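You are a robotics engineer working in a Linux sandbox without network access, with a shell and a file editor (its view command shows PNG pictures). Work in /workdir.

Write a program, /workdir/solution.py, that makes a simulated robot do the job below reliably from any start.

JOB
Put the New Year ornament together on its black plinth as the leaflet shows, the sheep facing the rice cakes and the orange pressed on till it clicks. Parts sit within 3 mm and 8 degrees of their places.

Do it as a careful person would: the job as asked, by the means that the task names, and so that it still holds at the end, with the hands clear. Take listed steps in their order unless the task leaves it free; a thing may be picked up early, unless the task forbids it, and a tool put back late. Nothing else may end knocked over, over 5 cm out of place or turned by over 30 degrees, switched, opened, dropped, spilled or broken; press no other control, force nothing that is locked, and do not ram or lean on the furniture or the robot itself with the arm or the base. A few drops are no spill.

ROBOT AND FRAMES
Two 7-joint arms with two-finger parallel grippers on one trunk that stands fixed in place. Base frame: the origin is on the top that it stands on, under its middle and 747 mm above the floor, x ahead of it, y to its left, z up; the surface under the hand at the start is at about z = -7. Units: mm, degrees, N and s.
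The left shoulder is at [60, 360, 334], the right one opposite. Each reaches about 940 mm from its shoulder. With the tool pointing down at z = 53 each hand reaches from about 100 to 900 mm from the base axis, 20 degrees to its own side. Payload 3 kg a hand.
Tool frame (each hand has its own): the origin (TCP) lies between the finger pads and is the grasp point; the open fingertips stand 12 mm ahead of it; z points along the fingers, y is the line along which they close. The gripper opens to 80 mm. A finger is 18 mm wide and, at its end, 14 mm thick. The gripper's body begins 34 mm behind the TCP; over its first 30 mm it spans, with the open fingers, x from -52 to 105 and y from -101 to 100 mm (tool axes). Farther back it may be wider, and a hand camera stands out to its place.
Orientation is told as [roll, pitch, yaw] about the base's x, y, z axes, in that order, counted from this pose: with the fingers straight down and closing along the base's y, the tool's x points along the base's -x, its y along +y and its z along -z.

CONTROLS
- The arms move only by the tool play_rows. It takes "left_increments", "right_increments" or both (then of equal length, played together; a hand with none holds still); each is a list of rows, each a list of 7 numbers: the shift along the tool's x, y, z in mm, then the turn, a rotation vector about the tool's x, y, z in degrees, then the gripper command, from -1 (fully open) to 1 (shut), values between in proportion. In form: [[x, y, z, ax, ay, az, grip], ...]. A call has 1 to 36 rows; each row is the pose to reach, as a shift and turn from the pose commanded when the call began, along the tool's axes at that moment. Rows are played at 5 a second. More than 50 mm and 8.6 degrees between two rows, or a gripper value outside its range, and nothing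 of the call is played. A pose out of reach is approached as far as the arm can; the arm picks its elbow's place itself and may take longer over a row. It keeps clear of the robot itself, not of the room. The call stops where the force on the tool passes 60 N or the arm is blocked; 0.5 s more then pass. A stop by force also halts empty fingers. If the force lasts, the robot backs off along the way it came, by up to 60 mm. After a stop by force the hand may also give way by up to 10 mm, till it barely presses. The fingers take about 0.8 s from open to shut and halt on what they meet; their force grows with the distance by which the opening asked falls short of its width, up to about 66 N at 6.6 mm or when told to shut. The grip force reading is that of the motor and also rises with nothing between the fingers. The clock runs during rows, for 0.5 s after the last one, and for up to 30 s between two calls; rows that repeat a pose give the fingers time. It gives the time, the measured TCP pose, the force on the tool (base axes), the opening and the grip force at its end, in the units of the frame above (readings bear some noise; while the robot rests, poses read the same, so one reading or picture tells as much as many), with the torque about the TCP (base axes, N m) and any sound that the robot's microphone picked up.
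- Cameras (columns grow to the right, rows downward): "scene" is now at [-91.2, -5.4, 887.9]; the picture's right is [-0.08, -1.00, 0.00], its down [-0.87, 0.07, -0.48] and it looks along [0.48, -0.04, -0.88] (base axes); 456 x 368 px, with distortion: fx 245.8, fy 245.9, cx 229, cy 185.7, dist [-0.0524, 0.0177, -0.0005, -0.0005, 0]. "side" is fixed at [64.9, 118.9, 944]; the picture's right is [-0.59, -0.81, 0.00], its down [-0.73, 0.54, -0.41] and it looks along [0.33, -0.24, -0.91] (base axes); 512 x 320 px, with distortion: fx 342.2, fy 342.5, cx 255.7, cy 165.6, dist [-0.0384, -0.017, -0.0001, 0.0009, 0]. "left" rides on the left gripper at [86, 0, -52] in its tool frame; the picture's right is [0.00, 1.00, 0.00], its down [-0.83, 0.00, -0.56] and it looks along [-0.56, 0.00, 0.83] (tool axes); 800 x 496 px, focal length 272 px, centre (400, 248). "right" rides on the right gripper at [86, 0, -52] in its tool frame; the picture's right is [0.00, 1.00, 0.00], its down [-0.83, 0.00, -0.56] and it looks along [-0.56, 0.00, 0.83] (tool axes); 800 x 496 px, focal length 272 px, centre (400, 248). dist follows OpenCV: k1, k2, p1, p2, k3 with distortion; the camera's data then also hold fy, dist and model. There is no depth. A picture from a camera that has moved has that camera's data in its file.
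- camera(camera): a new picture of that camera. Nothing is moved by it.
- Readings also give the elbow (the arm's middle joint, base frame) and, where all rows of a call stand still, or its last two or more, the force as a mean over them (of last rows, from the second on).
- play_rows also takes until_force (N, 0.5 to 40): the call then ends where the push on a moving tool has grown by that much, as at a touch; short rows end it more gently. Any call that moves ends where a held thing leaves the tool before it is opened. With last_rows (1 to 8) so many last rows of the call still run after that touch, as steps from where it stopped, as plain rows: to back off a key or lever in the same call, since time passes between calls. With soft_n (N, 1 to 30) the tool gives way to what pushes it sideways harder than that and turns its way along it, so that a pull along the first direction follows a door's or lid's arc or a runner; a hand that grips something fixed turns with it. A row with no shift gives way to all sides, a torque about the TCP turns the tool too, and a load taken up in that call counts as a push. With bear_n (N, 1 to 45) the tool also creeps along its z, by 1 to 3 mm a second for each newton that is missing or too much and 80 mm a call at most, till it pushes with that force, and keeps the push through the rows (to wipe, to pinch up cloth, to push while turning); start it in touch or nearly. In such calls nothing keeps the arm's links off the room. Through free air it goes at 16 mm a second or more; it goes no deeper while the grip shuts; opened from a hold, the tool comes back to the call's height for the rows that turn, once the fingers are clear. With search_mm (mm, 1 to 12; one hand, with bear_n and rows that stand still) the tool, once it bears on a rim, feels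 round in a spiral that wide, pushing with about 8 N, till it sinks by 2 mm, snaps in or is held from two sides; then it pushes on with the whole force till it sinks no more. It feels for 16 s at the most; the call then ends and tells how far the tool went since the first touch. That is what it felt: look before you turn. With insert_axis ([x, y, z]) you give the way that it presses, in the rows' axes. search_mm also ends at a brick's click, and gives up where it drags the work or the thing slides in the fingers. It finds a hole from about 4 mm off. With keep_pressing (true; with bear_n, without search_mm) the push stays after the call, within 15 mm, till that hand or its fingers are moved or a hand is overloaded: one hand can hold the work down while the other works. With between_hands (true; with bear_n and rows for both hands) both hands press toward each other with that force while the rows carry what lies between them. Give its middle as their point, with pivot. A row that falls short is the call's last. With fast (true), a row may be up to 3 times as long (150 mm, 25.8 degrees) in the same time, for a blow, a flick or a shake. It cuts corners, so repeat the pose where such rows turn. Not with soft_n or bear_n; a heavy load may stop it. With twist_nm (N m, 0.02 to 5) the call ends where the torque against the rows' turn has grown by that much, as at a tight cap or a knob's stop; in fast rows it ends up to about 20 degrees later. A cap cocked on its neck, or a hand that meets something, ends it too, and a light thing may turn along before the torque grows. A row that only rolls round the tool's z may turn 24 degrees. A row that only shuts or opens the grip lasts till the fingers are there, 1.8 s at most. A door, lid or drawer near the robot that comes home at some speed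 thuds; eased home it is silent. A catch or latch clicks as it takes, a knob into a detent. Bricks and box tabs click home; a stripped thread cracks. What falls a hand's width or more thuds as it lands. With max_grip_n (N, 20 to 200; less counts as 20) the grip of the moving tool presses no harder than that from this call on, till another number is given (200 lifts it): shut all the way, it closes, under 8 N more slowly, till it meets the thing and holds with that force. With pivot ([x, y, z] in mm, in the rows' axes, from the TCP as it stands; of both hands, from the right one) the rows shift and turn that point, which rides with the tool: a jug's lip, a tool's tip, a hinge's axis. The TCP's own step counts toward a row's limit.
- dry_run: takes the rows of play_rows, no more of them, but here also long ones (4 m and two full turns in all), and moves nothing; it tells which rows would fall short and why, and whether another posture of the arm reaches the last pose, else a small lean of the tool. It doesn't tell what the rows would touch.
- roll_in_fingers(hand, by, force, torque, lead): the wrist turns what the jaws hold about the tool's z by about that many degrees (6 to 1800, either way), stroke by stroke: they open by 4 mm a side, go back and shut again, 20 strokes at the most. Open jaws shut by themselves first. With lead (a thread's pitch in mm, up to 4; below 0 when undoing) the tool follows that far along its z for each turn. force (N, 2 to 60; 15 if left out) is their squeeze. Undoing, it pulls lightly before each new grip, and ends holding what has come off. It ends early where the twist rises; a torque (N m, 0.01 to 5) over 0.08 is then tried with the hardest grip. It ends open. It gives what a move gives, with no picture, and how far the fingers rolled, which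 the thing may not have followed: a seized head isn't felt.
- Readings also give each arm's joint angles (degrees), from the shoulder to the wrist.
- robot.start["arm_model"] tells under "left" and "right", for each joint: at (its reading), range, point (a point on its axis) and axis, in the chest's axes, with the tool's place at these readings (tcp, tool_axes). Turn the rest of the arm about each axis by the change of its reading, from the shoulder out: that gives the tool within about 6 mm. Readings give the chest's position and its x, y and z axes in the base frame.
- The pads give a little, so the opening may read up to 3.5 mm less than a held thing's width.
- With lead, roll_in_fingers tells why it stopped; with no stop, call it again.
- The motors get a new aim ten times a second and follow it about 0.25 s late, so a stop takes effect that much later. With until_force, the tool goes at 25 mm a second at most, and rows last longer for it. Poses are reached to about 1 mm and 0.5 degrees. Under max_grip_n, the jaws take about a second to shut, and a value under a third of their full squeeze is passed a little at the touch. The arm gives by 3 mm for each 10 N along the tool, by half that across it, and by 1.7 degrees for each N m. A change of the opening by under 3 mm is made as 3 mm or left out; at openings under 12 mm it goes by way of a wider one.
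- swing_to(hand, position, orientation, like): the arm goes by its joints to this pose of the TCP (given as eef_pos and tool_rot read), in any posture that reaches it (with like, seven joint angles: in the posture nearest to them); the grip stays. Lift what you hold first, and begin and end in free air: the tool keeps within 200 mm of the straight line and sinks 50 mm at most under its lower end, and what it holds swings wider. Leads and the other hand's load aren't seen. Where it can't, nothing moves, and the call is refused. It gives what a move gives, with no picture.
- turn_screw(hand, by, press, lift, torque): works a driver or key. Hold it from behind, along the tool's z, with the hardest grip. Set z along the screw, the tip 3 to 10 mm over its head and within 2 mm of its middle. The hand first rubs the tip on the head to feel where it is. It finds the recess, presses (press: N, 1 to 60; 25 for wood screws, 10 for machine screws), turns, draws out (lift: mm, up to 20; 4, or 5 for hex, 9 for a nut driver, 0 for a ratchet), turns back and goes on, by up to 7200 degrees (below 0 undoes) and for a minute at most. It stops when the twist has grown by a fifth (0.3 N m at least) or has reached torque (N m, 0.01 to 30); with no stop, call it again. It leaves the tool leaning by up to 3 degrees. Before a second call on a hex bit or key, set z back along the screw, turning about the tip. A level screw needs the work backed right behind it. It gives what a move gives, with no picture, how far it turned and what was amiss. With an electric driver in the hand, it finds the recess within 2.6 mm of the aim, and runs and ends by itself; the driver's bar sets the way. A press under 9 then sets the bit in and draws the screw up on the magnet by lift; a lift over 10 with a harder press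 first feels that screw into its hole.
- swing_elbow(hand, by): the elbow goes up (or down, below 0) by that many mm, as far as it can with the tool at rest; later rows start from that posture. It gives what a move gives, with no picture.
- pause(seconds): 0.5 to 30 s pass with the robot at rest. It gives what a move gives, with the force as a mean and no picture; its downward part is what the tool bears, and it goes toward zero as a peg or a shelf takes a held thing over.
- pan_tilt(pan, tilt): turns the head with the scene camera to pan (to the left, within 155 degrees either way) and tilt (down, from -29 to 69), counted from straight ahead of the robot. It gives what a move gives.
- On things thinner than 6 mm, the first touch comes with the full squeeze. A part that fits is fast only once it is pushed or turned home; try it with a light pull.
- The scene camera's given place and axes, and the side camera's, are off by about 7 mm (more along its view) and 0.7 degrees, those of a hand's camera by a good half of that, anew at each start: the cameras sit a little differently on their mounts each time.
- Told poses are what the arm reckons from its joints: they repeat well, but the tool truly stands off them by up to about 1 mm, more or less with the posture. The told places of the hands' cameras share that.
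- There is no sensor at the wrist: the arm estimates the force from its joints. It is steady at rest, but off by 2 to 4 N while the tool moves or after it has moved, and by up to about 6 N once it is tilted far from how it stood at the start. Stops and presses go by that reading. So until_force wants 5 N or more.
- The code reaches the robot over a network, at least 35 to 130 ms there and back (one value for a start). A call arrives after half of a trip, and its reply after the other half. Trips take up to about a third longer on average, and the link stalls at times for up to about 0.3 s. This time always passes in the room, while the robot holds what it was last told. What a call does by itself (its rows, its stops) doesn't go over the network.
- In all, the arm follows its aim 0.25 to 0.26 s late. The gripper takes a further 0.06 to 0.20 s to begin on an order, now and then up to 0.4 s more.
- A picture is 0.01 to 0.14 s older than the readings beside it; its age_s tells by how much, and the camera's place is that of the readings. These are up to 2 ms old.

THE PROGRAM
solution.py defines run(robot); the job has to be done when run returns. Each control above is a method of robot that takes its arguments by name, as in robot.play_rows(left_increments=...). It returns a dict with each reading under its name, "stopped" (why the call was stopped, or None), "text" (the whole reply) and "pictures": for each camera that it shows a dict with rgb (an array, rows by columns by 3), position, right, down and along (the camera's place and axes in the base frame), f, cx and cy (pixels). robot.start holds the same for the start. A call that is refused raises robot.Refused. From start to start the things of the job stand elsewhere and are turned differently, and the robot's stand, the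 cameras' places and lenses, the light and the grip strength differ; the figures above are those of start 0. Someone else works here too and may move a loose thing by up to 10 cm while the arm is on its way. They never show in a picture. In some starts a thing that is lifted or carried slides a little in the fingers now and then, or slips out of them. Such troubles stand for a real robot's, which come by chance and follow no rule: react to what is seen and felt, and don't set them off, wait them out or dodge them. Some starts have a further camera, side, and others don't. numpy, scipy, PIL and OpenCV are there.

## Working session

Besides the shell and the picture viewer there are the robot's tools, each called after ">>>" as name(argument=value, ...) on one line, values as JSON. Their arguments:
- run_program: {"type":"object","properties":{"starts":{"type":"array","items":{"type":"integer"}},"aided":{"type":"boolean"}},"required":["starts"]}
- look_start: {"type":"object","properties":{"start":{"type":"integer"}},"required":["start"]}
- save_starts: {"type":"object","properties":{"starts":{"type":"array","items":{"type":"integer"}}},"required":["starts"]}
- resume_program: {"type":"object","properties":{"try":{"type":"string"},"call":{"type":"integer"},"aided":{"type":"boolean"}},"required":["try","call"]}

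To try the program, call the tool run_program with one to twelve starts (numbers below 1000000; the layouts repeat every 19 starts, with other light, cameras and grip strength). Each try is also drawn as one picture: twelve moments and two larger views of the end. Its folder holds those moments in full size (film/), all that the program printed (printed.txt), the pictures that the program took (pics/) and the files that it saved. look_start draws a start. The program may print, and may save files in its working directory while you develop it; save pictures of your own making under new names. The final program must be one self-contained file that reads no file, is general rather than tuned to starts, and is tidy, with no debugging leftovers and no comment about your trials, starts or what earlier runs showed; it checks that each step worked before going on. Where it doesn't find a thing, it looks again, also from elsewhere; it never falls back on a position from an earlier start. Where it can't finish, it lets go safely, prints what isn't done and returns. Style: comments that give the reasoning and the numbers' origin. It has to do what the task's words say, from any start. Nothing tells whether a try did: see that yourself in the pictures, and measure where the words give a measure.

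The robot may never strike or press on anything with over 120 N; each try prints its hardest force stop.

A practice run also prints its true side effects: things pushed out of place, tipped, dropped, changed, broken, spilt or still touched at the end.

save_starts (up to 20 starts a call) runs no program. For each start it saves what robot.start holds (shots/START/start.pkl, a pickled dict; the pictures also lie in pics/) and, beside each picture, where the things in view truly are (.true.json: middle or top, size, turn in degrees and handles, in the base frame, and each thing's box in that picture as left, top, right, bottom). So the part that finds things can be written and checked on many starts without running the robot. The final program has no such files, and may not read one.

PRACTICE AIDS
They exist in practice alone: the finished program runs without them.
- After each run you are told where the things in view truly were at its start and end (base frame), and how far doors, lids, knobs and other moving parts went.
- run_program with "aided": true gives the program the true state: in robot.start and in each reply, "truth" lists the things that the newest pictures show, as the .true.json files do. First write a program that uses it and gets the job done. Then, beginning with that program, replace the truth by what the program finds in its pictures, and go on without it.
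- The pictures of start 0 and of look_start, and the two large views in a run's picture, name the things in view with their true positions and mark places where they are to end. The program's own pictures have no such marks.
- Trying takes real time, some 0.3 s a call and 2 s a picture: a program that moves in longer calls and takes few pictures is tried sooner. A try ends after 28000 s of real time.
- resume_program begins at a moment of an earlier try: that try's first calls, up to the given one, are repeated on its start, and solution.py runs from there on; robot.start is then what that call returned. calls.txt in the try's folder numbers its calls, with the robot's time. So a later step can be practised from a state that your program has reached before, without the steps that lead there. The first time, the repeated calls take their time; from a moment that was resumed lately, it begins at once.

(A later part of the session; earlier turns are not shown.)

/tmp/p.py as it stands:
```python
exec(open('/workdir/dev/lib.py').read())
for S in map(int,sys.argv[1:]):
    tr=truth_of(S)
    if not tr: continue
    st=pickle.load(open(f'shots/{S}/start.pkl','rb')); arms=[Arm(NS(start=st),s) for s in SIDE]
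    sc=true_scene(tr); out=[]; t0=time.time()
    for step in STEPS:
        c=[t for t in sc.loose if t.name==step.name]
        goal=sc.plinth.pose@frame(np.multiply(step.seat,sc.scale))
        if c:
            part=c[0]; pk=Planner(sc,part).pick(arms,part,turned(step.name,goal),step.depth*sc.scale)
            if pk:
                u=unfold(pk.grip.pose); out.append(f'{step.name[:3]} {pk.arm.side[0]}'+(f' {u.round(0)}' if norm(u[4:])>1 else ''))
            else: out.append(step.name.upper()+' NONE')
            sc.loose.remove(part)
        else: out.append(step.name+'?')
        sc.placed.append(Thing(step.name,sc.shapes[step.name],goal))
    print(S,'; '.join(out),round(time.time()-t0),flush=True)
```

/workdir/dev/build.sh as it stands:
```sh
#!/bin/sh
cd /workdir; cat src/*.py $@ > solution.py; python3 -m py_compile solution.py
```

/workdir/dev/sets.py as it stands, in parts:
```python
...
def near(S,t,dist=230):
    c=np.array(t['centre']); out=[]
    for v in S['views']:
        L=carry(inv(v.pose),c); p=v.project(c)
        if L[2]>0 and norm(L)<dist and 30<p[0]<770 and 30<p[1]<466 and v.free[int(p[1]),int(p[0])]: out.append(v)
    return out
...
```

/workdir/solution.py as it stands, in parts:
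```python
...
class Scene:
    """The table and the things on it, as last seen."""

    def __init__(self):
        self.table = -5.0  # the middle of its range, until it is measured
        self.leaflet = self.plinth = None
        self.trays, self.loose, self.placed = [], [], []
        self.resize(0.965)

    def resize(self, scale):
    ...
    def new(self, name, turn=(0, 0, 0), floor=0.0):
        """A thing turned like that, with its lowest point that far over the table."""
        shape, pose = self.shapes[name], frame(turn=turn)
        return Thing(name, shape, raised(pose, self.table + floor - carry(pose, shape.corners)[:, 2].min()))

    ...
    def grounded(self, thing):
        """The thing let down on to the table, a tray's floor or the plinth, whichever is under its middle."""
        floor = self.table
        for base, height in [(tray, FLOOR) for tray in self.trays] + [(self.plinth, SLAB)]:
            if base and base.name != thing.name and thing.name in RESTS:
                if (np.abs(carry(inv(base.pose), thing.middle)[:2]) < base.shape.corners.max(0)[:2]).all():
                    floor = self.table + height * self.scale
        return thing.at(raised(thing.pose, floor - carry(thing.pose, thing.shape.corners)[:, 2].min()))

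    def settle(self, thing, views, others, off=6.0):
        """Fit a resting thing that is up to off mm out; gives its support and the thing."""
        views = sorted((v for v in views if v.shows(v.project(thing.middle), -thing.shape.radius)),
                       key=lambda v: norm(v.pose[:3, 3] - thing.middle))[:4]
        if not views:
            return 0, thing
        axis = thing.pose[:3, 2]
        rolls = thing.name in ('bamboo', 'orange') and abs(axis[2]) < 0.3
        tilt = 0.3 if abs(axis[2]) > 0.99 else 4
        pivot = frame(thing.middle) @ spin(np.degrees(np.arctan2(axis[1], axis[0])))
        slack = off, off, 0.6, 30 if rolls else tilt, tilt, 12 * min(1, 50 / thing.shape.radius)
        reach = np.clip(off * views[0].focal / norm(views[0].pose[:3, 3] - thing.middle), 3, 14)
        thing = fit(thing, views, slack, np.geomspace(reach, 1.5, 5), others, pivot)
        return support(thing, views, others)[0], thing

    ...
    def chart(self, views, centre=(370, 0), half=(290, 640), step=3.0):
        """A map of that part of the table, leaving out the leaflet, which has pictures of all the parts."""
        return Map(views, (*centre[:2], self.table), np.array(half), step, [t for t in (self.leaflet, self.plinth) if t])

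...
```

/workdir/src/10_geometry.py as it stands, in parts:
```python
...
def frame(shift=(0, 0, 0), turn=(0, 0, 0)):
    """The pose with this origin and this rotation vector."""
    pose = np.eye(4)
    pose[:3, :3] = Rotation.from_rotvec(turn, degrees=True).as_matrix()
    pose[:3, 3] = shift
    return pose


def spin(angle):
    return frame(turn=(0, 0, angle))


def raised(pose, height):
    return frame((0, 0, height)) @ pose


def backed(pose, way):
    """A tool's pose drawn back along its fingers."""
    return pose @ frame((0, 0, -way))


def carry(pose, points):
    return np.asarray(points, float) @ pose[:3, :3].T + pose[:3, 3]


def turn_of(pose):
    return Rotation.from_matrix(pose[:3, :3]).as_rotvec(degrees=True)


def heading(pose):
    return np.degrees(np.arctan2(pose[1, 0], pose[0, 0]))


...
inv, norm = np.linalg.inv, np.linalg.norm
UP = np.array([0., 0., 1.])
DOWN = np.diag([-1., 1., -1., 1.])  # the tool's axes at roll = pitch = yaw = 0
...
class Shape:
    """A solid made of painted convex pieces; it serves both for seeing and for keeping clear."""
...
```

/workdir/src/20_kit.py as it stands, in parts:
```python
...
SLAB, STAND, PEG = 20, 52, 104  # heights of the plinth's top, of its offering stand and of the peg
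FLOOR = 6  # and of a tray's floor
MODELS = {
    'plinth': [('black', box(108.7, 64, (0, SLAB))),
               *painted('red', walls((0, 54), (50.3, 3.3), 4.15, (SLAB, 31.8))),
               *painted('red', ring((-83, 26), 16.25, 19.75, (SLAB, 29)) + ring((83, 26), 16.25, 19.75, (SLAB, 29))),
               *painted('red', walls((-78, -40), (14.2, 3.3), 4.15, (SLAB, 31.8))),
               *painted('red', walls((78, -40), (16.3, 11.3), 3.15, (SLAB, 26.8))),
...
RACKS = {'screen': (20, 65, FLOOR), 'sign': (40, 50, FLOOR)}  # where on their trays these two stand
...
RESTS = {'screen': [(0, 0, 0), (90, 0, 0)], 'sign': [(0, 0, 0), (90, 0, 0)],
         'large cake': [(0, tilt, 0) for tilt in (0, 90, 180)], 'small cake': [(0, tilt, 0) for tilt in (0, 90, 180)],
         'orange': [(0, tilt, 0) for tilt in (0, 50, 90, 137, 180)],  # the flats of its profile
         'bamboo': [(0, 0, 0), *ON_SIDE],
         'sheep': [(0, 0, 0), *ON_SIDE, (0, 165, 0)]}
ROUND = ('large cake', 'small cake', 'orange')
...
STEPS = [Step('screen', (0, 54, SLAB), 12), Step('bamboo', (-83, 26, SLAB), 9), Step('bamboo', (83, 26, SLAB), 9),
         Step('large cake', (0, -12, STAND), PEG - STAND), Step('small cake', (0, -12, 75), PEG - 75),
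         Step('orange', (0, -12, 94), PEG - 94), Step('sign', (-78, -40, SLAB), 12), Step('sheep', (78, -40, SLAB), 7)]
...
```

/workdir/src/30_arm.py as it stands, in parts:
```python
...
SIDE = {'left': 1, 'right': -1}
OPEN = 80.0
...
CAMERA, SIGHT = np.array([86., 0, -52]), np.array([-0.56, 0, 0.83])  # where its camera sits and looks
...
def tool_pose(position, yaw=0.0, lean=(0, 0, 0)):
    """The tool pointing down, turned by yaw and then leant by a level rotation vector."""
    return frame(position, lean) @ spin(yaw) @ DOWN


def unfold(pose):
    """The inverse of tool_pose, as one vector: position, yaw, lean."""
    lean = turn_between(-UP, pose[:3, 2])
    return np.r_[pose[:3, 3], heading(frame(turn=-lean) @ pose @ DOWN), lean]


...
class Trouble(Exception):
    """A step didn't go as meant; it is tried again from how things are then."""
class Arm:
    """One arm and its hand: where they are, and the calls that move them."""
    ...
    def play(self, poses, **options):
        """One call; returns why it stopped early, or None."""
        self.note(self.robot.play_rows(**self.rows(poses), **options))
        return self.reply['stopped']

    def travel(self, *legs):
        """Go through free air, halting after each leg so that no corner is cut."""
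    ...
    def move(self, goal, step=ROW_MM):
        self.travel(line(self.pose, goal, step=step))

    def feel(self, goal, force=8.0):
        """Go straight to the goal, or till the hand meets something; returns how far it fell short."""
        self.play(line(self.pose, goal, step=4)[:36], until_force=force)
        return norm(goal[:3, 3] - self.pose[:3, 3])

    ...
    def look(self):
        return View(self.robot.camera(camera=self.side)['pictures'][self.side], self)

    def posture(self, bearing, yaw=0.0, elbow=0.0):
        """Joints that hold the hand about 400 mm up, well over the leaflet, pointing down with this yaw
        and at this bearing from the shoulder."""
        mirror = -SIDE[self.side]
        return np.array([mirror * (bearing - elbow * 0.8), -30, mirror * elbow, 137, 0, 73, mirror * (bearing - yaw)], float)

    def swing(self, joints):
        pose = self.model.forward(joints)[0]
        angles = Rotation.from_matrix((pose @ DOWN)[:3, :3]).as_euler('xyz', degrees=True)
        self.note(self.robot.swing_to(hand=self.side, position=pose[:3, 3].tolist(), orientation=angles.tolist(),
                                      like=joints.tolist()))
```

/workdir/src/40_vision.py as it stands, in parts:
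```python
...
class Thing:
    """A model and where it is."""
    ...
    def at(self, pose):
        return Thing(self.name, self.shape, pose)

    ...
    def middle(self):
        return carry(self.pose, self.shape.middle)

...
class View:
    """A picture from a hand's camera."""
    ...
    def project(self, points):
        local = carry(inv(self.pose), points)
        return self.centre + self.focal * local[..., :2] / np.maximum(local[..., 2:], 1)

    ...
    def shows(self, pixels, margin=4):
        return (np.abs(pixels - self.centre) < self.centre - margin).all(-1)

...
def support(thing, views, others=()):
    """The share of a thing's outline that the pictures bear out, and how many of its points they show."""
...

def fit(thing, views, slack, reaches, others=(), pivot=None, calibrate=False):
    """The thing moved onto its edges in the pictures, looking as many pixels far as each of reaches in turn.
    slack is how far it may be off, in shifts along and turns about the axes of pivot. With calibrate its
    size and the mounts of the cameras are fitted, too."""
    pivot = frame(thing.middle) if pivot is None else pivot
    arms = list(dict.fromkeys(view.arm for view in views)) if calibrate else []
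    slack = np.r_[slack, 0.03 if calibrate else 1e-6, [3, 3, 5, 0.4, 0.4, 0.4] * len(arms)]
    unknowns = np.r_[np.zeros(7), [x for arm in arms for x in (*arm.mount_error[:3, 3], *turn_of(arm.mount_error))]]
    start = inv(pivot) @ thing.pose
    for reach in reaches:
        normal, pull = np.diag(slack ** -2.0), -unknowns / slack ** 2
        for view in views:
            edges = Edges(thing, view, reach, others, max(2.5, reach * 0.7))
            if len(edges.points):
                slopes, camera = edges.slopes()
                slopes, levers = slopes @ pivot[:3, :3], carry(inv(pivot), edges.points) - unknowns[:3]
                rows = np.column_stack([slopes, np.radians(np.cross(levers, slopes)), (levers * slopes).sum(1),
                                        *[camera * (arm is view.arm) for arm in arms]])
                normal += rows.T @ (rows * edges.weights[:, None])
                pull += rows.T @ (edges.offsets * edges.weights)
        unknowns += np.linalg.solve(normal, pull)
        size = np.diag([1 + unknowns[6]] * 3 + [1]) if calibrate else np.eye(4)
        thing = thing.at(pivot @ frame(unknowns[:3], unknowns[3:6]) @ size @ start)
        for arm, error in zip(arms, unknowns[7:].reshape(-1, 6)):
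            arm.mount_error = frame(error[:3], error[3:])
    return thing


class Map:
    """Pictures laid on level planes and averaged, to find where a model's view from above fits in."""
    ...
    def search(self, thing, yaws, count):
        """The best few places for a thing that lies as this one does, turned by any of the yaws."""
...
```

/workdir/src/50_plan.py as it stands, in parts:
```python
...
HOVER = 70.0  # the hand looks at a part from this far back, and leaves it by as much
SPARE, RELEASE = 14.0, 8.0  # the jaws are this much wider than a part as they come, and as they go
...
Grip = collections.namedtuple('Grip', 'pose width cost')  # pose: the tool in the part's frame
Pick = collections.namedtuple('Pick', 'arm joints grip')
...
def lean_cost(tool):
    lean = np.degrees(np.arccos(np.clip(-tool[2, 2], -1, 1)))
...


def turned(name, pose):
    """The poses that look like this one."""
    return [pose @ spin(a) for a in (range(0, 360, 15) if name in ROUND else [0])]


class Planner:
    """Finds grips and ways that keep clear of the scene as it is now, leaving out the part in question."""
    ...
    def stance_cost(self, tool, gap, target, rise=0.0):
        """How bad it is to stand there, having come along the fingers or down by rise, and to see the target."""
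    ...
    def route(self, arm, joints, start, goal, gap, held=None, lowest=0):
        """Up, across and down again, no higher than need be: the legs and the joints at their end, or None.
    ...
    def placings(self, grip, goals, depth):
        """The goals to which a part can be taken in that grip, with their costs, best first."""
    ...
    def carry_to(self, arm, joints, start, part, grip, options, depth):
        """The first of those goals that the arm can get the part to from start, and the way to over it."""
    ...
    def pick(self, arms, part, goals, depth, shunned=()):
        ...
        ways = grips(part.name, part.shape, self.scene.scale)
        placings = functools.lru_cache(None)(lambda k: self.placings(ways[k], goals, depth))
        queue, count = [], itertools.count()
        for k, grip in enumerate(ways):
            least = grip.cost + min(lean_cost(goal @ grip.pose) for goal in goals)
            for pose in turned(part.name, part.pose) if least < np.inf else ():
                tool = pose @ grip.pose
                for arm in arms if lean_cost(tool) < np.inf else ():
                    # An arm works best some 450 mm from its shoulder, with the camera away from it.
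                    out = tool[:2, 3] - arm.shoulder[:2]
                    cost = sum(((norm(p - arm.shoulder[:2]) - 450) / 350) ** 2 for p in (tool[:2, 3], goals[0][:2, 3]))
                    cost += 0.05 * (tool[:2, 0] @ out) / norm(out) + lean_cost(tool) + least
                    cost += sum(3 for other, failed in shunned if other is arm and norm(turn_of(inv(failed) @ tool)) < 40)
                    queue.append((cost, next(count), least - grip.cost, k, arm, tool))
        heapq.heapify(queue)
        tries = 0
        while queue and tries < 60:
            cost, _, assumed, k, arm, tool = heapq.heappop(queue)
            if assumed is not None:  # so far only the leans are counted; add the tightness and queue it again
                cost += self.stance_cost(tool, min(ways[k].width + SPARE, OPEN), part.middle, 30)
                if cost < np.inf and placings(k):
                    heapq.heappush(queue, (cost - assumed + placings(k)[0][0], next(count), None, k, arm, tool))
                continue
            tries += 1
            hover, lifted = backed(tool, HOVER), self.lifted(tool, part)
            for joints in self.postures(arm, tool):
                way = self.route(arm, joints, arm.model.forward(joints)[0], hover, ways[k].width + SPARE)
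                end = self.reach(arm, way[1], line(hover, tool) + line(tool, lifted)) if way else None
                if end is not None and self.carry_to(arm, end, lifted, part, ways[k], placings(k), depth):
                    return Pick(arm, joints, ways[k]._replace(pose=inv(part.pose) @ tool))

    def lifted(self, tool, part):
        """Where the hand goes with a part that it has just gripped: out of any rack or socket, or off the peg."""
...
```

```bash
cd /workdir && python3 - <<'E'
s=open('src/50_plan.py').read()
s=s.replace('''                    # An arm works best some 450 mm from its shoulder, with the camera away from it.
                    out = tool[:2, 3] - arm.shoulder[:2]
                    cost = sum(((norm(p - arm.shoulder[:2]) - 450) / 350) ** 2 for p in (tool[:2, 3], goals[0][:2, 3]))
                    cost += 0.05 * (tool[:2, 0] @ out) / norm(out) + lean_cost(tool) + least
                    cost += sum(3 for other, failed in shunned if other is arm and norm(turn_of(inv(failed) @ tool)) < 40)
                    queue.append((cost, next(count), least - grip.cost, k, arm, tool))
        heapq.heapify(queue)
        tries = 0
        while queue and tries < 60:
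            cost, _, assumed, k, arm, tool = heapq.heappop(queue)
            if assumed is not None:  # so far only the leans are counted; add the tightness and queue it again
                cost += self.stance_cost(tool, min(ways[k].width + SPARE, OPEN), part.middle, 30)
                if cost < np.inf and placings(k):
                    heapq.heappush(queue, (cost - assumed + placings(k)[0][0], next(count), None, k, arm, tool))
                continue
            tries += 1
''','''                    cost = least + lean_cost(tool) + stretch_cost(arm, tool) + stretch_cost(arm, goals[0] @ grip.pose)
                    queue.append((cost, next(count), least - grip.cost, 0, k, arm, tool))
        heapq.heapify(queue)
        failed = list(shunned) * 4
        while queue and len(failed) < 4 * len(shunned) + 50:
            cost, _, assumed, counted, k, arm, tool = heapq.heappop(queue)
            # What is like a failed try comes later.
            cost += sum(other is arm and np.trace(pose[:3, :3].T @ tool[:3, :3]) > 2.5 for other, pose in failed[counted:])
            if assumed is not None:  # so far only the leans are counted; add the tightness
                cost += self.stance_cost(tool, min(ways[k].width + SPARE, OPEN), part.middle, 30)
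                cost += placings(k)[0][0] - assumed if cost < np.inf and placings(k) else np.inf
            if cost == np.inf:
                continue
            if queue and cost > queue[0][0]:
                heapq.heappush(queue, (cost, next(count), None, len(failed), k, arm, tool))
                continue
            failed.append((arm, tool))
''')
s=s.replace('''def turned(''','''def stretch_cost(arm, tool):
    """An arm works best with its wrist some 480 mm from its shoulder, and hardly folds to under 290."""
    way = norm(backed(tool, 210)[:3, 3] - arm.shoulder)
    return ((way - 480) / 350) ** 2 + max(0, 310 - way) / 15


def turned(''')
open('src/50_plan.py','w').write(s)

s=open('src/40_vision.py').read()
s=s.replace('''def fit(thing, views, slack, reaches, others=(), pivot=None, calibrate=False):''','''def fit(thing, views, slack, reaches, others=(), pivot=None, calibrate=0.0):''')
s=s.replace('''With calibrate its
    size and the mounts of the cameras are fitted, too."""''','''With calibrate, the
    share by which its size may be off, that size and the mounts of the cameras are fitted, too."""''')
s=s.replace("slack = np.r_[slack, 0.03 if calibrate else 1e-6,","slack = np.r_[slack, calibrate or 1e-6,")
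open('src/40_vision.py','w').write(s)
E
cat > src/45_scene.py <<'E'


# ---------------------------------------------------------------- what is where

FOUND, DOUBTED = 0.3, 0.2  # a thing in its place has a support of about 0.5, a mere guess of about 0.1
WHOLE_TABLE = (370, 0), (290, 640)  # middle and half size of the part of the table that the arms work on


class Scene:
    """The table and the things on it, as last seen."""

    def __init__(self):
        self.table = -5.0  # the middle of its range, until it is measured
        self.leaflet = self.plinth = None
        self.trays, self.loose, self.placed = [], [], []
        self.resize(0.965)

    def resize(self, scale):
        self.scale = scale
        self.shapes = {name: Shape(model, 1 if name in ('leaflet', 'easel') else scale) for name, model in MODELS.items()}

    def new(self, name, turn=(0, 0, 0), floor=0.0):
        """A thing turned like that, with its lowest point that far over the table."""
        shape, pose = self.shapes[name], frame(turn=turn)
        return Thing(name, shape, raised(pose, self.table + floor - carry(pose, shape.corners)[:, 2].min()))

    def others(self, *things):
        return [t for t in (self.plinth, *self.trays, *self.loose, *self.placed) if t and t not in things]

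    def seat(self, step):
        return self.plinth.pose @ frame(np.multiply(step.seat, self.scale))

    def missing(self):
        """The names of the parts whose places aren't known."""
        wanted = collections.Counter(step.name for step in STEPS)
        return list((wanted - collections.Counter(part.name for part in self.loose + self.placed)).elements())

    def move_plinth(self, pose):
        for part in self.placed:
            part.pose = pose @ inv(self.plinth.pose) @ part.pose
        self.plinth.pose = pose

    def grounded(self, thing):
        """The thing let down on to the table, a tray's floor or the plinth, whichever is under its middle."""
        floor = self.table
        for base, height in [(tray, FLOOR) for tray in self.trays] + [(self.plinth, SLAB)]:
            if base and thing.name in RESTS:
                if (np.abs(carry(inv(base.pose), thing.middle)[:2]) < base.shape.corners.max(0)[:2]).all():
                    floor = self.table + height * self.scale
        return thing.at(raised(thing.pose, floor - carry(thing.pose, thing.shape.corners)[:, 2].min()))

    def settle(self, thing, views, others, off=6.0):
        """Fit a resting thing that is up to off mm out; gives its support and the thing."""
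        views = sorted((v for v in views if v.shows(v.project(thing.middle), -thing.shape.radius)),
                       key=lambda v: norm(v.pose[:3, 3] - thing.middle))[:4]
        if not views:
            return 0, thing
        axis = thing.pose[:3, 2]
        rolls = thing.name in ('bamboo', *ROUND) and abs(axis[2]) < 0.3
        tilt = 0.3 if abs(axis[2]) > 0.99 else 4
        pivot = frame(thing.middle) @ spin(np.degrees(np.arctan2(axis[1], axis[0])))
        slack = off, off, 0.6, 30 if rolls else tilt, tilt, 12 * min(1, 50 / thing.shape.radius)
        reach = np.clip(off * views[0].focal / norm(views[0].pose[:3, 3] - thing.middle), 3, 14)
        thing = fit(thing, views, slack, np.geomspace(reach, 1.5, 5), others, pivot)
        return support(thing, views, others)[0], thing

    def chart(self, views, area=WHOLE_TABLE, step=3.0, blind=()):
        """A map of that part of the table, leaving out the leaflet, which has pictures of all the parts."""
        return Map(views, (*area[0], self.table), np.array(area[1]), step, [t for t in (self.leaflet, *blind) if t])

    def find(self, name, chart, yaws=(-180, 180)):
        """The likeliest place on the chart for one more thing of that name, lying any way, and its support."""
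        guesses, others = [], self.others()
        for turn in RESTS.get(name, [(0, 0, 0)]):
            thing = self.new(name, turn, FLOOR / 2 if name in RESTS else 0)
            step = min(30, np.degrees(1.5 * chart.step / np.abs(thing.shape.corners[:, :2]).max()))
            turns = np.zeros(1) if name in ROUND and turn[1] % 180 == 0 else np.arange(*yaws, step)
            guesses += [(score * (1.3 if turn == (0, 0, 0) else 1), t) for score, t in chart.search(thing, turns, 10)]
        alike = [o for o in others if (o.name in RESTS) == (name in RESTS) and o.name != name or o.name == name != 'plinth']
        guesses = [t for _, t in sorted(guesses, key=lambda g: -g[0]) if all(norm(t.middle - o.middle) > 18 for o in alike)]
        others = [o for o in others if not o.name == name == 'plinth']
        fits = [self.settle(self.grounded(t), chart.views, others, 2 * chart.step) for t in guesses[:12]]
        # Parts mostly stand upright, so another rest has to be clearly better.
        return max(fits, key=lambda f: f[0] + 0.04 * f[1].pose[2, 2], default=(0, None))

    def find_tray(self, chart):
        """Add a tray, turned so that its rack fits, and the screen or the sign if it stands in that rack."""
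        score, tray = self.find('tray', chart, (0, 180))
        if score < DOUBTED:
            return
        options = []
        for name, turn in itertools.product(RACKS, (0, 90, 180, 270)):
            if all(other.name != name + ' tray' for other in self.trays):
                whole = Thing(name + ' tray', self.shapes[name + ' tray'], tray.pose @ spin(turn))
                whole = self.settle(whole, chart.views, self.others(), 4)[1]
                score, part = self.settle(self.racked(whole), chart.views, self.others() + [whole], 2)
                options.append((score + 2 * support(whole, chart.views, self.others() + [part])[0], score, whole, part))
        _, score, whole, part = max(options, key=lambda option: option[0])
        self.trays.append(whole)
        if score > DOUBTED and part.name in self.missing():
            self.loose.append(part)

    def racked(self, tray):
        name = tray.name.split()[0]
        return Thing(name, self.shapes[name], tray.pose @ frame(np.multiply(RACKS[name], self.scale)))

    def find_missing(self, views, area=WHOLE_TABLE, on_plinth=False):
        """Look in the pictures for whatever has no known place. The plinth's colours are much like the
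        parts', so it is left out unless asked for."""
        chart = self.chart(views, area, blind=[] if on_plinth else [self.plinth, *self.placed])
        for _ in range(2 - len(self.trays)):
            self.find_tray(chart)
        for name in self.missing():
            options = [self.settle(self.racked(tray), views, self.others(), 2) for tray in self.trays if tray.name == name + ' tray']
            if not options or options[0][0] < FOUND:
                options.append(self.find(name, chart))
            score, part = max(options, key=lambda option: option[0])
            if score > FOUND:
                self.loose.append(part)
E
cat > src/60_job.py <<'E'


# ---------------------------------------------------------------- the job

HIGH = 365.0  # a swing that begins this high stays over the leaflet
BLIND = 185.0  # and at this height the hand is over any part, seen or not
PARKED = 50.0  # the bearing, to its own side, of an arm that waits


class Job:
    def __init__(self, robot):
        self.robot, self.scene = robot, Scene()
        self.arms = [Arm(robot, side) for side in SIDE]
        self.busy = None  # the arm that is over the table
        self.shunned = []  # hand poses that have failed for the part in hand

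    # ---- getting about

    def rise(self, arm):
        """Take the hand up from among the things, and upright if there is room for that."""
        if arm.pose[2, 3] < HIGH - 10:
            planner, goal = Planner(self.scene), raised(arm.pose, HIGH - arm.pose[2, 3])
            out = goal[:2, 3] - arm.shoulder[:2]
            upright = tool_pose((*(arm.shoulder[:2] + out / norm(out) * np.clip(norm(out), 380, 600)), HIGH), unfold(goal)[3])
            way = planner.route(arm, arm.joints, arm.pose, upright, arm.gap, arm.held, BLIND)
            arm.travel(*way[0]) if way else arm.move(goal)

    def park(self):
        if self.busy:
            self.rise(self.busy)
            self.busy.swing(self.busy.posture(PARKED * SIDE[self.busy.side]))
            self.busy = None

    def employ(self, arm, joints):
        """Bring that arm over the table, with the other out of its way."""
        self.rise(arm) if self.busy is arm else self.park()
        self.busy = arm
        arm.swing(joints)

    def reachable(self, arm, poses):
        """The robot's own word on whether the arm gets along a path without meeting itself."""
        rows = arm.rows(poses[::-(len(poses) // 36 + 1)][::-1])
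        return 'would fall short' not in self.robot.dry_run(**rows)['text']

    # ---- looking

    def look_at(self, arm, target, distance, yaw=0.0, pitch=34.0):
        """A picture of the target, or None where the arm can't get there. At this pitch the camera looks straight down."""
        pose = spin(yaw) @ frame(turn=(0, pitch, 0)) @ DOWN
        pose[:3, 3] = np.array((*target[:2], self.scene.table + 20)) - pose[:3, :3] @ (CAMERA + distance * SIGHT)
        if self.busy is not arm:
            self.employ(arm, arm.posture(-10 * SIDE[arm.side]))
        planner = Planner(self.scene)
        way = planner.route(arm, arm.joints, arm.pose, pose, OPEN, arm.held, BLIND)
        if not way:
            self.employ(arm, arm.posture(-10 * SIDE[arm.side]))
            way = planner.route(arm, arm.joints, arm.pose, pose, OPEN, arm.held, BLIND)
        if way and (not way[0] or self.reachable(arm, sum(way[0], []))):
            arm.opening = arm.opening if arm.held else OPEN
            arm.travel(*way[0])
            return arm.look()

    def sweep(self, arm, places, distance):
        """Pictures from over these places, which are told for the left arm and mirrored for the right."""
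        views = [self.look_at(arm, (x, y * SIDE[arm.side]), distance) for x, y in places]
        return [view for view in views if view]

    def calibrate(self, arm, views):
        """Measure the plinth from several sides, which also gives the kit's size, the table's height and how
        this hand's camera sits. Gives the pictures and the plinth, with the kit's size in its pose."""
        scene = self.scene
        score, plinth = scene.find('plinth', scene.chart(views, ((340, 0), (240, 340)), 4))
        scene.plinth = plinth
        for turn, pitch, distance in (0, 34, 270), (-85, 0, 230), (0, 0, 230), (85, 0, 230):
            views = views + [self.look_at(arm, plinth.middle, distance, turn - 45 * SIDE[arm.side], pitch)]
        views = [view for view in views if view]
        plinth = Thing('plinth', Shape(MODELS['plinth']), plinth.pose @ np.diag([scene.scale] * 3 + [1]))
        slack, tries = (10, 10, 6, 0.1, 0.1, 5), []
        for depth in 0, -6, 6:  # the camera's place along its view is the least sure
            arm.mount_error = frame((0, 0, depth))
            rough = fit(plinth, views[:-3], slack, (8, 6, 4, 3, 2, 2), calibrate=0.02)
            fine = fit(rough, views, slack, (14, 10, 7, 5, 3, 2, 2, 1.5), calibrate=0.02)
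            tries.append((min(support(fine, [view])[0] for view in views[-4:]), fine, arm.mount_error))
            if tries[-1][0] > 0.4:
                break
        score, plinth, arm.mount_error = max(tries, key=lambda t: t[0])
        if score < DOUBTED or len(views) < 4:
            raise Trouble('the plinth is not where it was first seen')
        return views, plinth

    def survey(self):
        """Find the leaflet, the plinth and the parts."""
        scene, measured, overview = self.scene, [], []
        for arm in self.arms:
            arm.move(raised(arm.pose, max(0, HIGH - arm.pose[2, 3])))
        for arm in self.arms:
            arm.swing(arm.posture(PARKED * SIDE[arm.side]))
        for arm in self.arms:
            for attempt in range(4):
                arm.mount_error = np.eye(4)
                views = self.sweep(arm, [(370 - 30 * attempt, 200), (370 - 30 * attempt, -30)], 400)
                scene.leaflet = scene.leaflet or scene.find('leaflet', scene.chart(views, ((450, 0), (350, 450)), 6), (-150, -30))[1]
                try:
                    measured.append(self.calibrate(arm, views))
                    break
                except Trouble:
                    if attempt == 3:
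                        raise
            overview += self.sweep(arm, [(340, 30), (400, 200), (400, 380)], 300)
        # Both hands have to agree on the kit's size and on the table.
        sizes = [norm(plinth.pose[:3, 0]) for _, plinth in measured]
        scene.resize(np.mean(sizes))
        scene.table = np.mean([plinth.pose[2, 3] for _, plinth in measured])
        for views, plinth in measured:
            plinth = Thing('plinth', scene.shapes['plinth'], frame((*plinth.pose[:2, 3], scene.table)) @ spin(heading(plinth.pose)))
            pose = fit(plinth, views, (3, 3, 0.01, 0.1, 0.1, 2), (3, 2, 1.5), pivot=frame(plinth.pose[:3, 3]), calibrate=1e-6).pose
            scene.plinth = plinth.at(frame((*pose[:2, 3], scene.table)) @ spin(heading(pose)))
        scene.leaflet = scene.settle(scene.grounded(scene.leaflet), overview, [])[1]
        scene.find_missing(overview)
        self.seek()

    def seek(self, near=None):
        """Look for missing parts: round a place if there is a likely one, then all over the table."""
        scene = self.scene
        if near is not None:
            arm = min(self.arms, key=lambda arm: stretch_cost(arm, tool_pose((*near[:2], 200))) - 0.3 * (arm is self.busy))
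            views = [self.look_at(arm, near[:2] + shift, 300) for shift in ((0, 60), (0, -60), (-50, 0))]
            views, area = [view for view in views if view], (near[:2], (200, 200))
            self.recheck(views)
            for on_plinth in False, True:
                if views and scene.missing():
                    scene.find_missing(views, area, on_plinth)
        for attempt in range(3):
            if not scene.missing():
                return
            places = [(x + 25 * attempt, y + 40 * attempt) for x, y in ((260, -20), (400, 0), (440, 180), (400, 380))]
            views = [view for arm in sorted(self.arms, key=lambda arm: arm is not self.busy) for view in self.sweep(arm, places, 280)]
            self.recheck(views)
            scene.find_missing(views, on_plinth=attempt > 0)

    def recheck(self, views):
        """Follow the plinth if it has been moved, and forget what the pictures show to be gone from its place."""
        scene = self.scene
        gone = []
        for thing in [scene.plinth] + scene.trays + scene.loose:
            others = scene.others(thing)
            seeing = [view for view in views if view.shows(view.project(thing.middle), 15) and norm(view.pose[:3, 3] - thing.middle) < 400]
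            score, shown = support(thing, seeing, others)
            if shown > 40 and score < DOUBTED and scene.settle(thing, seeing, others, 4)[0] < DOUBTED:
                gone.append(thing)
        if scene.plinth in gone:
            score, plinth = scene.find('plinth', scene.chart(views, (scene.plinth.middle[:2], (240, 240)), 4))
            if score > FOUND:
                scene.move_plinth(plinth.pose)
        scene.trays = [tray for tray in scene.trays if tray not in gone]
        scene.loose = [part for part in scene.loose if part not in gone]
        return gone

    # ---- handling

    def take(self, part, pick):
        """Grip a part and lift it."""
        scene, arm, grip = self.scene, pick.arm, pick.grip
        planner, opening = Planner(scene, part), min(grip.width + SPARE, OPEN)
        self.employ(arm, pick.joints)
        tool = part.pose @ grip.pose
        way = planner.route(arm, arm.joints, arm.pose, backed(tool, HOVER), opening)
        if not way or not self.reachable(arm, sum(way[0], []) + [tool]):
            self.shunned.append((arm, tool))
            raise Trouble(f'the {arm.side} arm cannot get to the {part.name} that way')
        arm.opening = opening
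        arm.travel(*way[0])
        view = arm.look()
        score, seen = scene.settle(part, [view], scene.others(part), 4)
        if score < FOUND or norm(seen.middle - part.middle) > 8:
            scene.loose.remove(part)
            self.seek(part.middle)
            raise Trouble(f'the {part.name} was not in its place')
        part.pose = seen.pose
        tool = part.pose @ grip.pose
        arm.move(backed(tool, 30), 20)
        if arm.feel(tool) > 2.5:
            arm.move(backed(tool, HOVER), 20)
            self.shunned.append((arm, tool))
            scene.loose.remove(part)
            self.seek(part.middle)
            raise Trouble(f'the fingers met something at the {part.name}')
        arm.grip(0)
        scene.loose.remove(part)
        if abs(arm.gap - grip.width + 1.5) > 3.5:
            arm.grip(opening)
            arm.move(backed(tool, HOVER), 20)
            self.seek(part.middle)
            raise Trouble(f'the fingers did not close on the {part.name}')
        arm.held = part.at(inv(grip.pose))
        arm.move(planner.lifted(tool, part), 8)

    def watch_held(self, arm, view):
        """Measure how the part sits in the fingers."""
        part, others = arm.held.at(arm.pose @ arm.held.pose), self.scene.others()
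        part = fit(part, [view], (1.5, 1, 0.7, 0.7, 2, 1.5), (6, 4, 3, 2, 1.5), others, arm.pose)
        score = support(part, [view], others)[0]
        arm.held = part.at(inv(arm.pose) @ part.pose)
        return score

    def watch_plinth(self, arm, view, off):
        scene = self.scene
        others = scene.placed + scene.loose + ([arm.held.at(arm.pose @ arm.held.pose)] if arm.held else [])
        score, plinth = scene.settle(scene.plinth, [view], others, off)
        if score > DOUBTED:
            scene.move_plinth(plinth.pose)
        return score

    def bring(self, arm, goals, depth):
        """Carry the held part to over one of the goals; gives that goal."""
        planner, grip = Planner(self.scene), Grip(inv(arm.held.pose), arm.gap + 1, 0)
        found = planner.carry_to(arm, arm.joints, arm.pose, arm.held, grip, planner.placings(grip, goals, depth), depth)
        if not found:
            raise Trouble(f'there is no way for the {arm.held.name} in this grip')
        arm.travel(*found[1])
        return found[0]

    def insert(self, arm, step):
        """Put the held part into its socket or on the peg, and let go."""
        scene, depth = self.scene, step.depth * self.scene.scale
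        turn = inv(scene.seat(step)) @ self.bring(arm, turned(step.name, scene.seat(step)), depth)

        def tool(height):
            return raised(scene.seat(step) @ turn @ inv(arm.held.pose), height)

        for off, height in (5, depth + 3), (2, depth + 2):
            view = arm.look()
            self.watch_held(arm, view)
            self.watch_plinth(arm, view, off)
            arm.move(tool(height), 10)
        arm.move(tool(height))
        short = arm.feel(tool(-3), 6) - 3
        if short > 2.5:
            down = arm.pose[:3, :3].T @ -UP
            arm.play([arm.pose] * 2, bear_n=10, search_mm=3, insert_axis=down.tolist())
        if step.name == 'orange':
            down = arm.pose[:3, :3].T @ -UP
            arm.feel(tool(-15), 30)
        part = arm.held.at(arm.pose @ arm.held.pose)
        arm.held = None
        arm.grip(arm.gap + 1 + RELEASE)
        arm.move(backed(arm.pose, HOVER), 15)
        part.pose = scene.seat(step)
        view = arm.look()
        scene.placed.append(part)
        self.watch_plinth(arm, view, 2)
        scene.settle(part, [view], scene.others(part), 2)

    def do(self, step):
        scene = self.scene
        self.shunned = []
        for attempt in range(4):
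            try:
                for part in [part for part in scene.loose if part.name == step.name]:
                    pick = Planner(scene, part).pick(self.arms, part, turned(step.name, scene.seat(step)), step.depth * scene.scale, self.shunned)
                    if pick:
                        self.take(part, pick)
                        self.watch_held(pick.arm, pick.arm.look())
                        self.insert(pick.arm, step)
                        return
                print('no plan', step.name)
                return
            except Trouble as trouble:
                print(trouble)
                if self.busy.held:
                    raise


def run(robot):
    job = Job(robot)
    job.survey()
    for step in STEPS:
        job.do(step)
    job.park()
E
cat > dev/trace.py <<'E'


# ================= development tracing (not part of the final program)
import pickle, time, traceback, os
np.set_printoptions(precision=2, suppress=True, linewidth=200)
_log = open('trace.txt', 'w'); _views = []; _snaps = []; _n = [0]; _t0 = time.process_time(); _depth = [0]
def _p(*a): print('%4d %4.0f' % (_n[0], time.process_time() - _t0), '  ' * _depth[0], *a, file=_log, flush=True)
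def _vec(M): return np.r_[M[:3, 3], turn_of(M)]
def _show(x):
    if isinstance(x, Thing): return '%s%s' % (x.name, _vec(x.pose).round(1))
    if isinstance(x, Arm): return x.side
    if isinstance(x, View): return 'view%d' % x.n
    if isinstance(x, Pick): return 'Pick(%s %s grip%s w%.1f)' % (x.arm.side, x.joints.round(), unfold(x.grip.pose).round(1), x.grip.width)
    if isinstance(x, Step): return x.name
    if isinstance(x, np.ndarray): return str((unfold(x) if x.shape == (4, 4) else x).round(1))
    if isinstance(x, (list, tuple)): return '[%d]' % len(x) if len(x) > 5 else '(' + ', '.join(map(_show, x)) + ')'
    if isinstance(x, (float, np.floating)): return '%.2f' % x
    return str(x)[:60] if not isinstance(x, Map) else 'map'
def _wrap(cls, name, enter=False, after=None):
    f = getattr(cls, name, None)
    if f is None: return
    def g(self, *a, **k):
        if enter: _p('>', name, *map(_show, a))
        _depth[0] += enter
        try: r = f(self, *a, **k)
        except Trouble as e:
            _p('!', name, e); raise
        finally: _depth[0] -= enter
        if not enter or r is not None or after: _p('<' if enter else '=', name, *([] if enter else map(_show, a[:2])), '->', _show(r), after(self, *a) if after else '')
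        return r
    setattr(cls, name, g)
class _Robot:
    def __init__(s, r): s.r = r; s.start = r.start; s.Refused = r.Refused
    def __getattr__(s, name):
        def g(**k):
            o = getattr(s.r, name)(**k); _n[0] += 1
            opts = {a: b for a, b in k.items() if 'increments' not in a}
            if name == 'play_rows':
                side = 'left' if 'left_increments' in k else 'right'; rows = k[side + '_increments']
                extra = [l for l in o['text'].split('\n') if l and not l.startswith(('time_s', 'left_', 'right_', 'chest', 'head'))]
                if opts or o['stopped'] or len(rows) <= 2 and not np.any(np.round(rows[-1][:6], 3)) or len(extra) > 1:
                    _p('play', side[0], len(rows), np.round(rows[-1], 1), opts, '| pos', o[side + '_eef_pos'], 'F', o[side + '_force'], 'gap', o[side + '_finger_gap'], o[side + '_grip_force'], '|', o['stopped'], extra)
            elif name == 'dry_run' and 'every row' not in o['text']: _p('dry', o['text'][:200])
            return o
        return g
_init = View.__init__
def _vinit(self, picture, arm):
    _init(self, picture, arm); self.n = len(_views)
    _views.append(dict(side=arm.side, pose=arm.pose.copy(), gap=arm.gap, call=_n[0], held=arm.held and (arm.held.name, arm.held.pose), state=_state(),
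                       pic={**picture, 'rgb': cv2.imencode('.png', picture['rgb'])[1]}))
View.__init__ = _vinit
_job = [None]
def _state():
    j = _job[0]; sc = j.scene; d = lambda t: t and (t.name, t.pose.copy())
    return dict(table=sc.table, scale=sc.scale, leaflet=d(sc.leaflet), plinth=d(sc.plinth), trays=[*map(d, sc.trays)], loose=[*map(d, sc.loose)],
                placed=[*map(d, sc.placed)], mounts={a.side: a.mount_error.copy() for a in j.arms}, busy=j.busy and j.busy.side,
                held={a.side: (d(a.held), a.opening) for a in j.arms})
_jinit = Job.__init__
def _ji(self, robot): _jinit(self, robot); _job[0] = self
Job.__init__ = _ji
_wrap(Job, 'survey', True, lambda j: 'scale %.3f table %.1f ' % (j.scene.scale, j.scene.table) + ' '.join(_show(t) for t in j.scene.others()))
_wrap(Job, 'calibrate', True, lambda j, arm, v: _vec(arm.mount_error))
for _name in 'do', 'take', 'insert', 'seek', 'shift', 'press', 'put_down', 'regrip', 'recover', 'lower', 'inspect', 'lay': _wrap(Job, _name, True)
_wrap(Job, 'recheck'); _wrap(Job, 'bring'); _wrap(Job, 'seated'); _wrap(Job, 'look_at')
_wrap(Job, 'watch_held', after=lambda j, arm, *a: arm.held and unfold(inv(arm.held.pose)))
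_wrap(Job, 'watch_plinth', after=lambda j, *a: _show(j.scene.plinth))
_wrap(Scene, 'find'); _wrap(Planner, 'pick'); _wrap(Arm, 'feel')
_settle = Scene.settle
def _st(self, thing, views, others, *a, **k):
    r = _settle(self, thing, views, others, *a, **k)
    if sys._getframe(1).f_code.co_name in ('take', 'insert', 'find_missing', 'seated'): _p('settle', thing.name, _show(views), '%.2f' % r[0], _vec(inv(thing.pose) @ r[1].pose))
    return r
import sys
Scene.settle = _st
_run = run
def run(robot):
    try: (globals().get('dev_run') or _run)(_Robot(robot))
    except Exception: _p(traceback.format_exc()); print(traceback.format_exc()[-600:])
    finally: pickle.dump((_views, _job[0] and _state()), open('views.pkl', 'wb'))
E
dev/build.sh dev/trace.py && (cd /tmp && python3 -c "import sys; sys.path.insert(0,'/workdir'); import solution")
```

```text
(no output)
```

>>> run_program(starts=[0])

```text
start 0: the program ran to its end; ended at 418 s after 255 calls; force stops 0; side effects: none; picture: runs/009_start0/film.png
truly, at the start (base frame, mm): ornament plinth middle [352.0, -97.0, 42.0], turned 7.0 degrees; large rice cake middle [294.0, 104.0, 9.0], turned -81.0 degrees; small rice cake middle [355.0, -311.0, 8.0], turned -81.0 degrees; gold screen middle [472.0, -355.0, 53.0], turned -81.0 degrees; bamboo decoration middle [381.0, 53.0, 31.0], turned 26.0 degrees; bamboo decoration middle [520.0, -327.0, 31.0], turned -40.0 degrees; greeting sign middle [383.0, 118.0, 29.0], turned -81.0 degrees; clay sheep middle [446.0, -216.0, 12.0], turned -15.0 degrees; wooden orange middle [253.0, 240.0, 4.0], turned 164.0 degrees; ornament leaflet middle [593.0, -62.0, 126.0], turned -82.0 degrees; rice cake board middle [330.0, 148.0, 4.0], turned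 -81.0 degrees; blue t-shirt middle [415.0, 420.0, 4.0], its own corners (two of the hem, then the upper outer ends) [[530.0, 462.0, 4.0], [540.0, 396.0, 1.0], [455.0, 353.0, 2.0], [435.0, 497.0, 4.0]], the middle of its top edge [537.0, 441.0, 0.0], 27% lying open; gold screen board middle [409.0, -346.0, 4.0], turned -81.0 degrees; yuzu soap middle [611.0, 456.0, 12.0], turned -81.0 degrees
truly, at the end (base frame, mm): ornament plinth middle [356.0, -102.0, 42.0], turned 7.0 degrees; large rice cake middle [357.0, -113.0, 53.0], turned -133.0 degrees; small rice cake middle [357.0, -113.0, 72.0], turned -100.0 degrees; gold screen middle [351.0, -55.0, 66.0], turned 7.0 degrees; bamboo decoration middle [275.0, -88.0, 50.0], turned 6.0 degrees; bamboo decoration middle [431.0, -68.0, 50.0], turned 7.0 degrees; greeting sign middle [288.0, -149.0, 42.0], turned 7.0 degrees; clay sheep middle [461.0, -190.0, 3.0], turned 27.0 degrees; wooden orange middle [358.0, -113.0, 93.0], turned 177.0 degrees; gold screen board middle [408.0, -346.0, 4.0], turned -81.0 degrees; ornament leaflet middle [593.0, -62.0, 126.0], turned -82.0 degrees; rice cake board middle [330.0, 148.0, 4.0], turned -81.0 degrees
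the right arm did not get through (stopped in row 1 (right hand): the held thing left the tool; the commanded pose is now the measured one)
eat(step)), depth)
                                   ~~~~~~~~~~^^^^^^^^^^^^^^^^^^^^^^^^^^^^^^^^^^^^^^^^^^^^^^^^^
  File "solution.py", line 1336, in g
    try: r = f(self, *a, **k)
             ~^^^^^^^^^^^^^^^
  File "solution.py", line 1252, in bring
    arm.travel(*found[1])
    ~~~~~~~~~~^^^^^^^^^^^
  File "solution.py", line 443, in travel
    raise Trouble(f'the {self.side} arm did not get through ({stopped or "out of reach"})')
<run_path>.Trouble: the right arm did not get through (stopped in row 1 (right hand): the held thing left the tool; the commanded pose is now the measured one)
```

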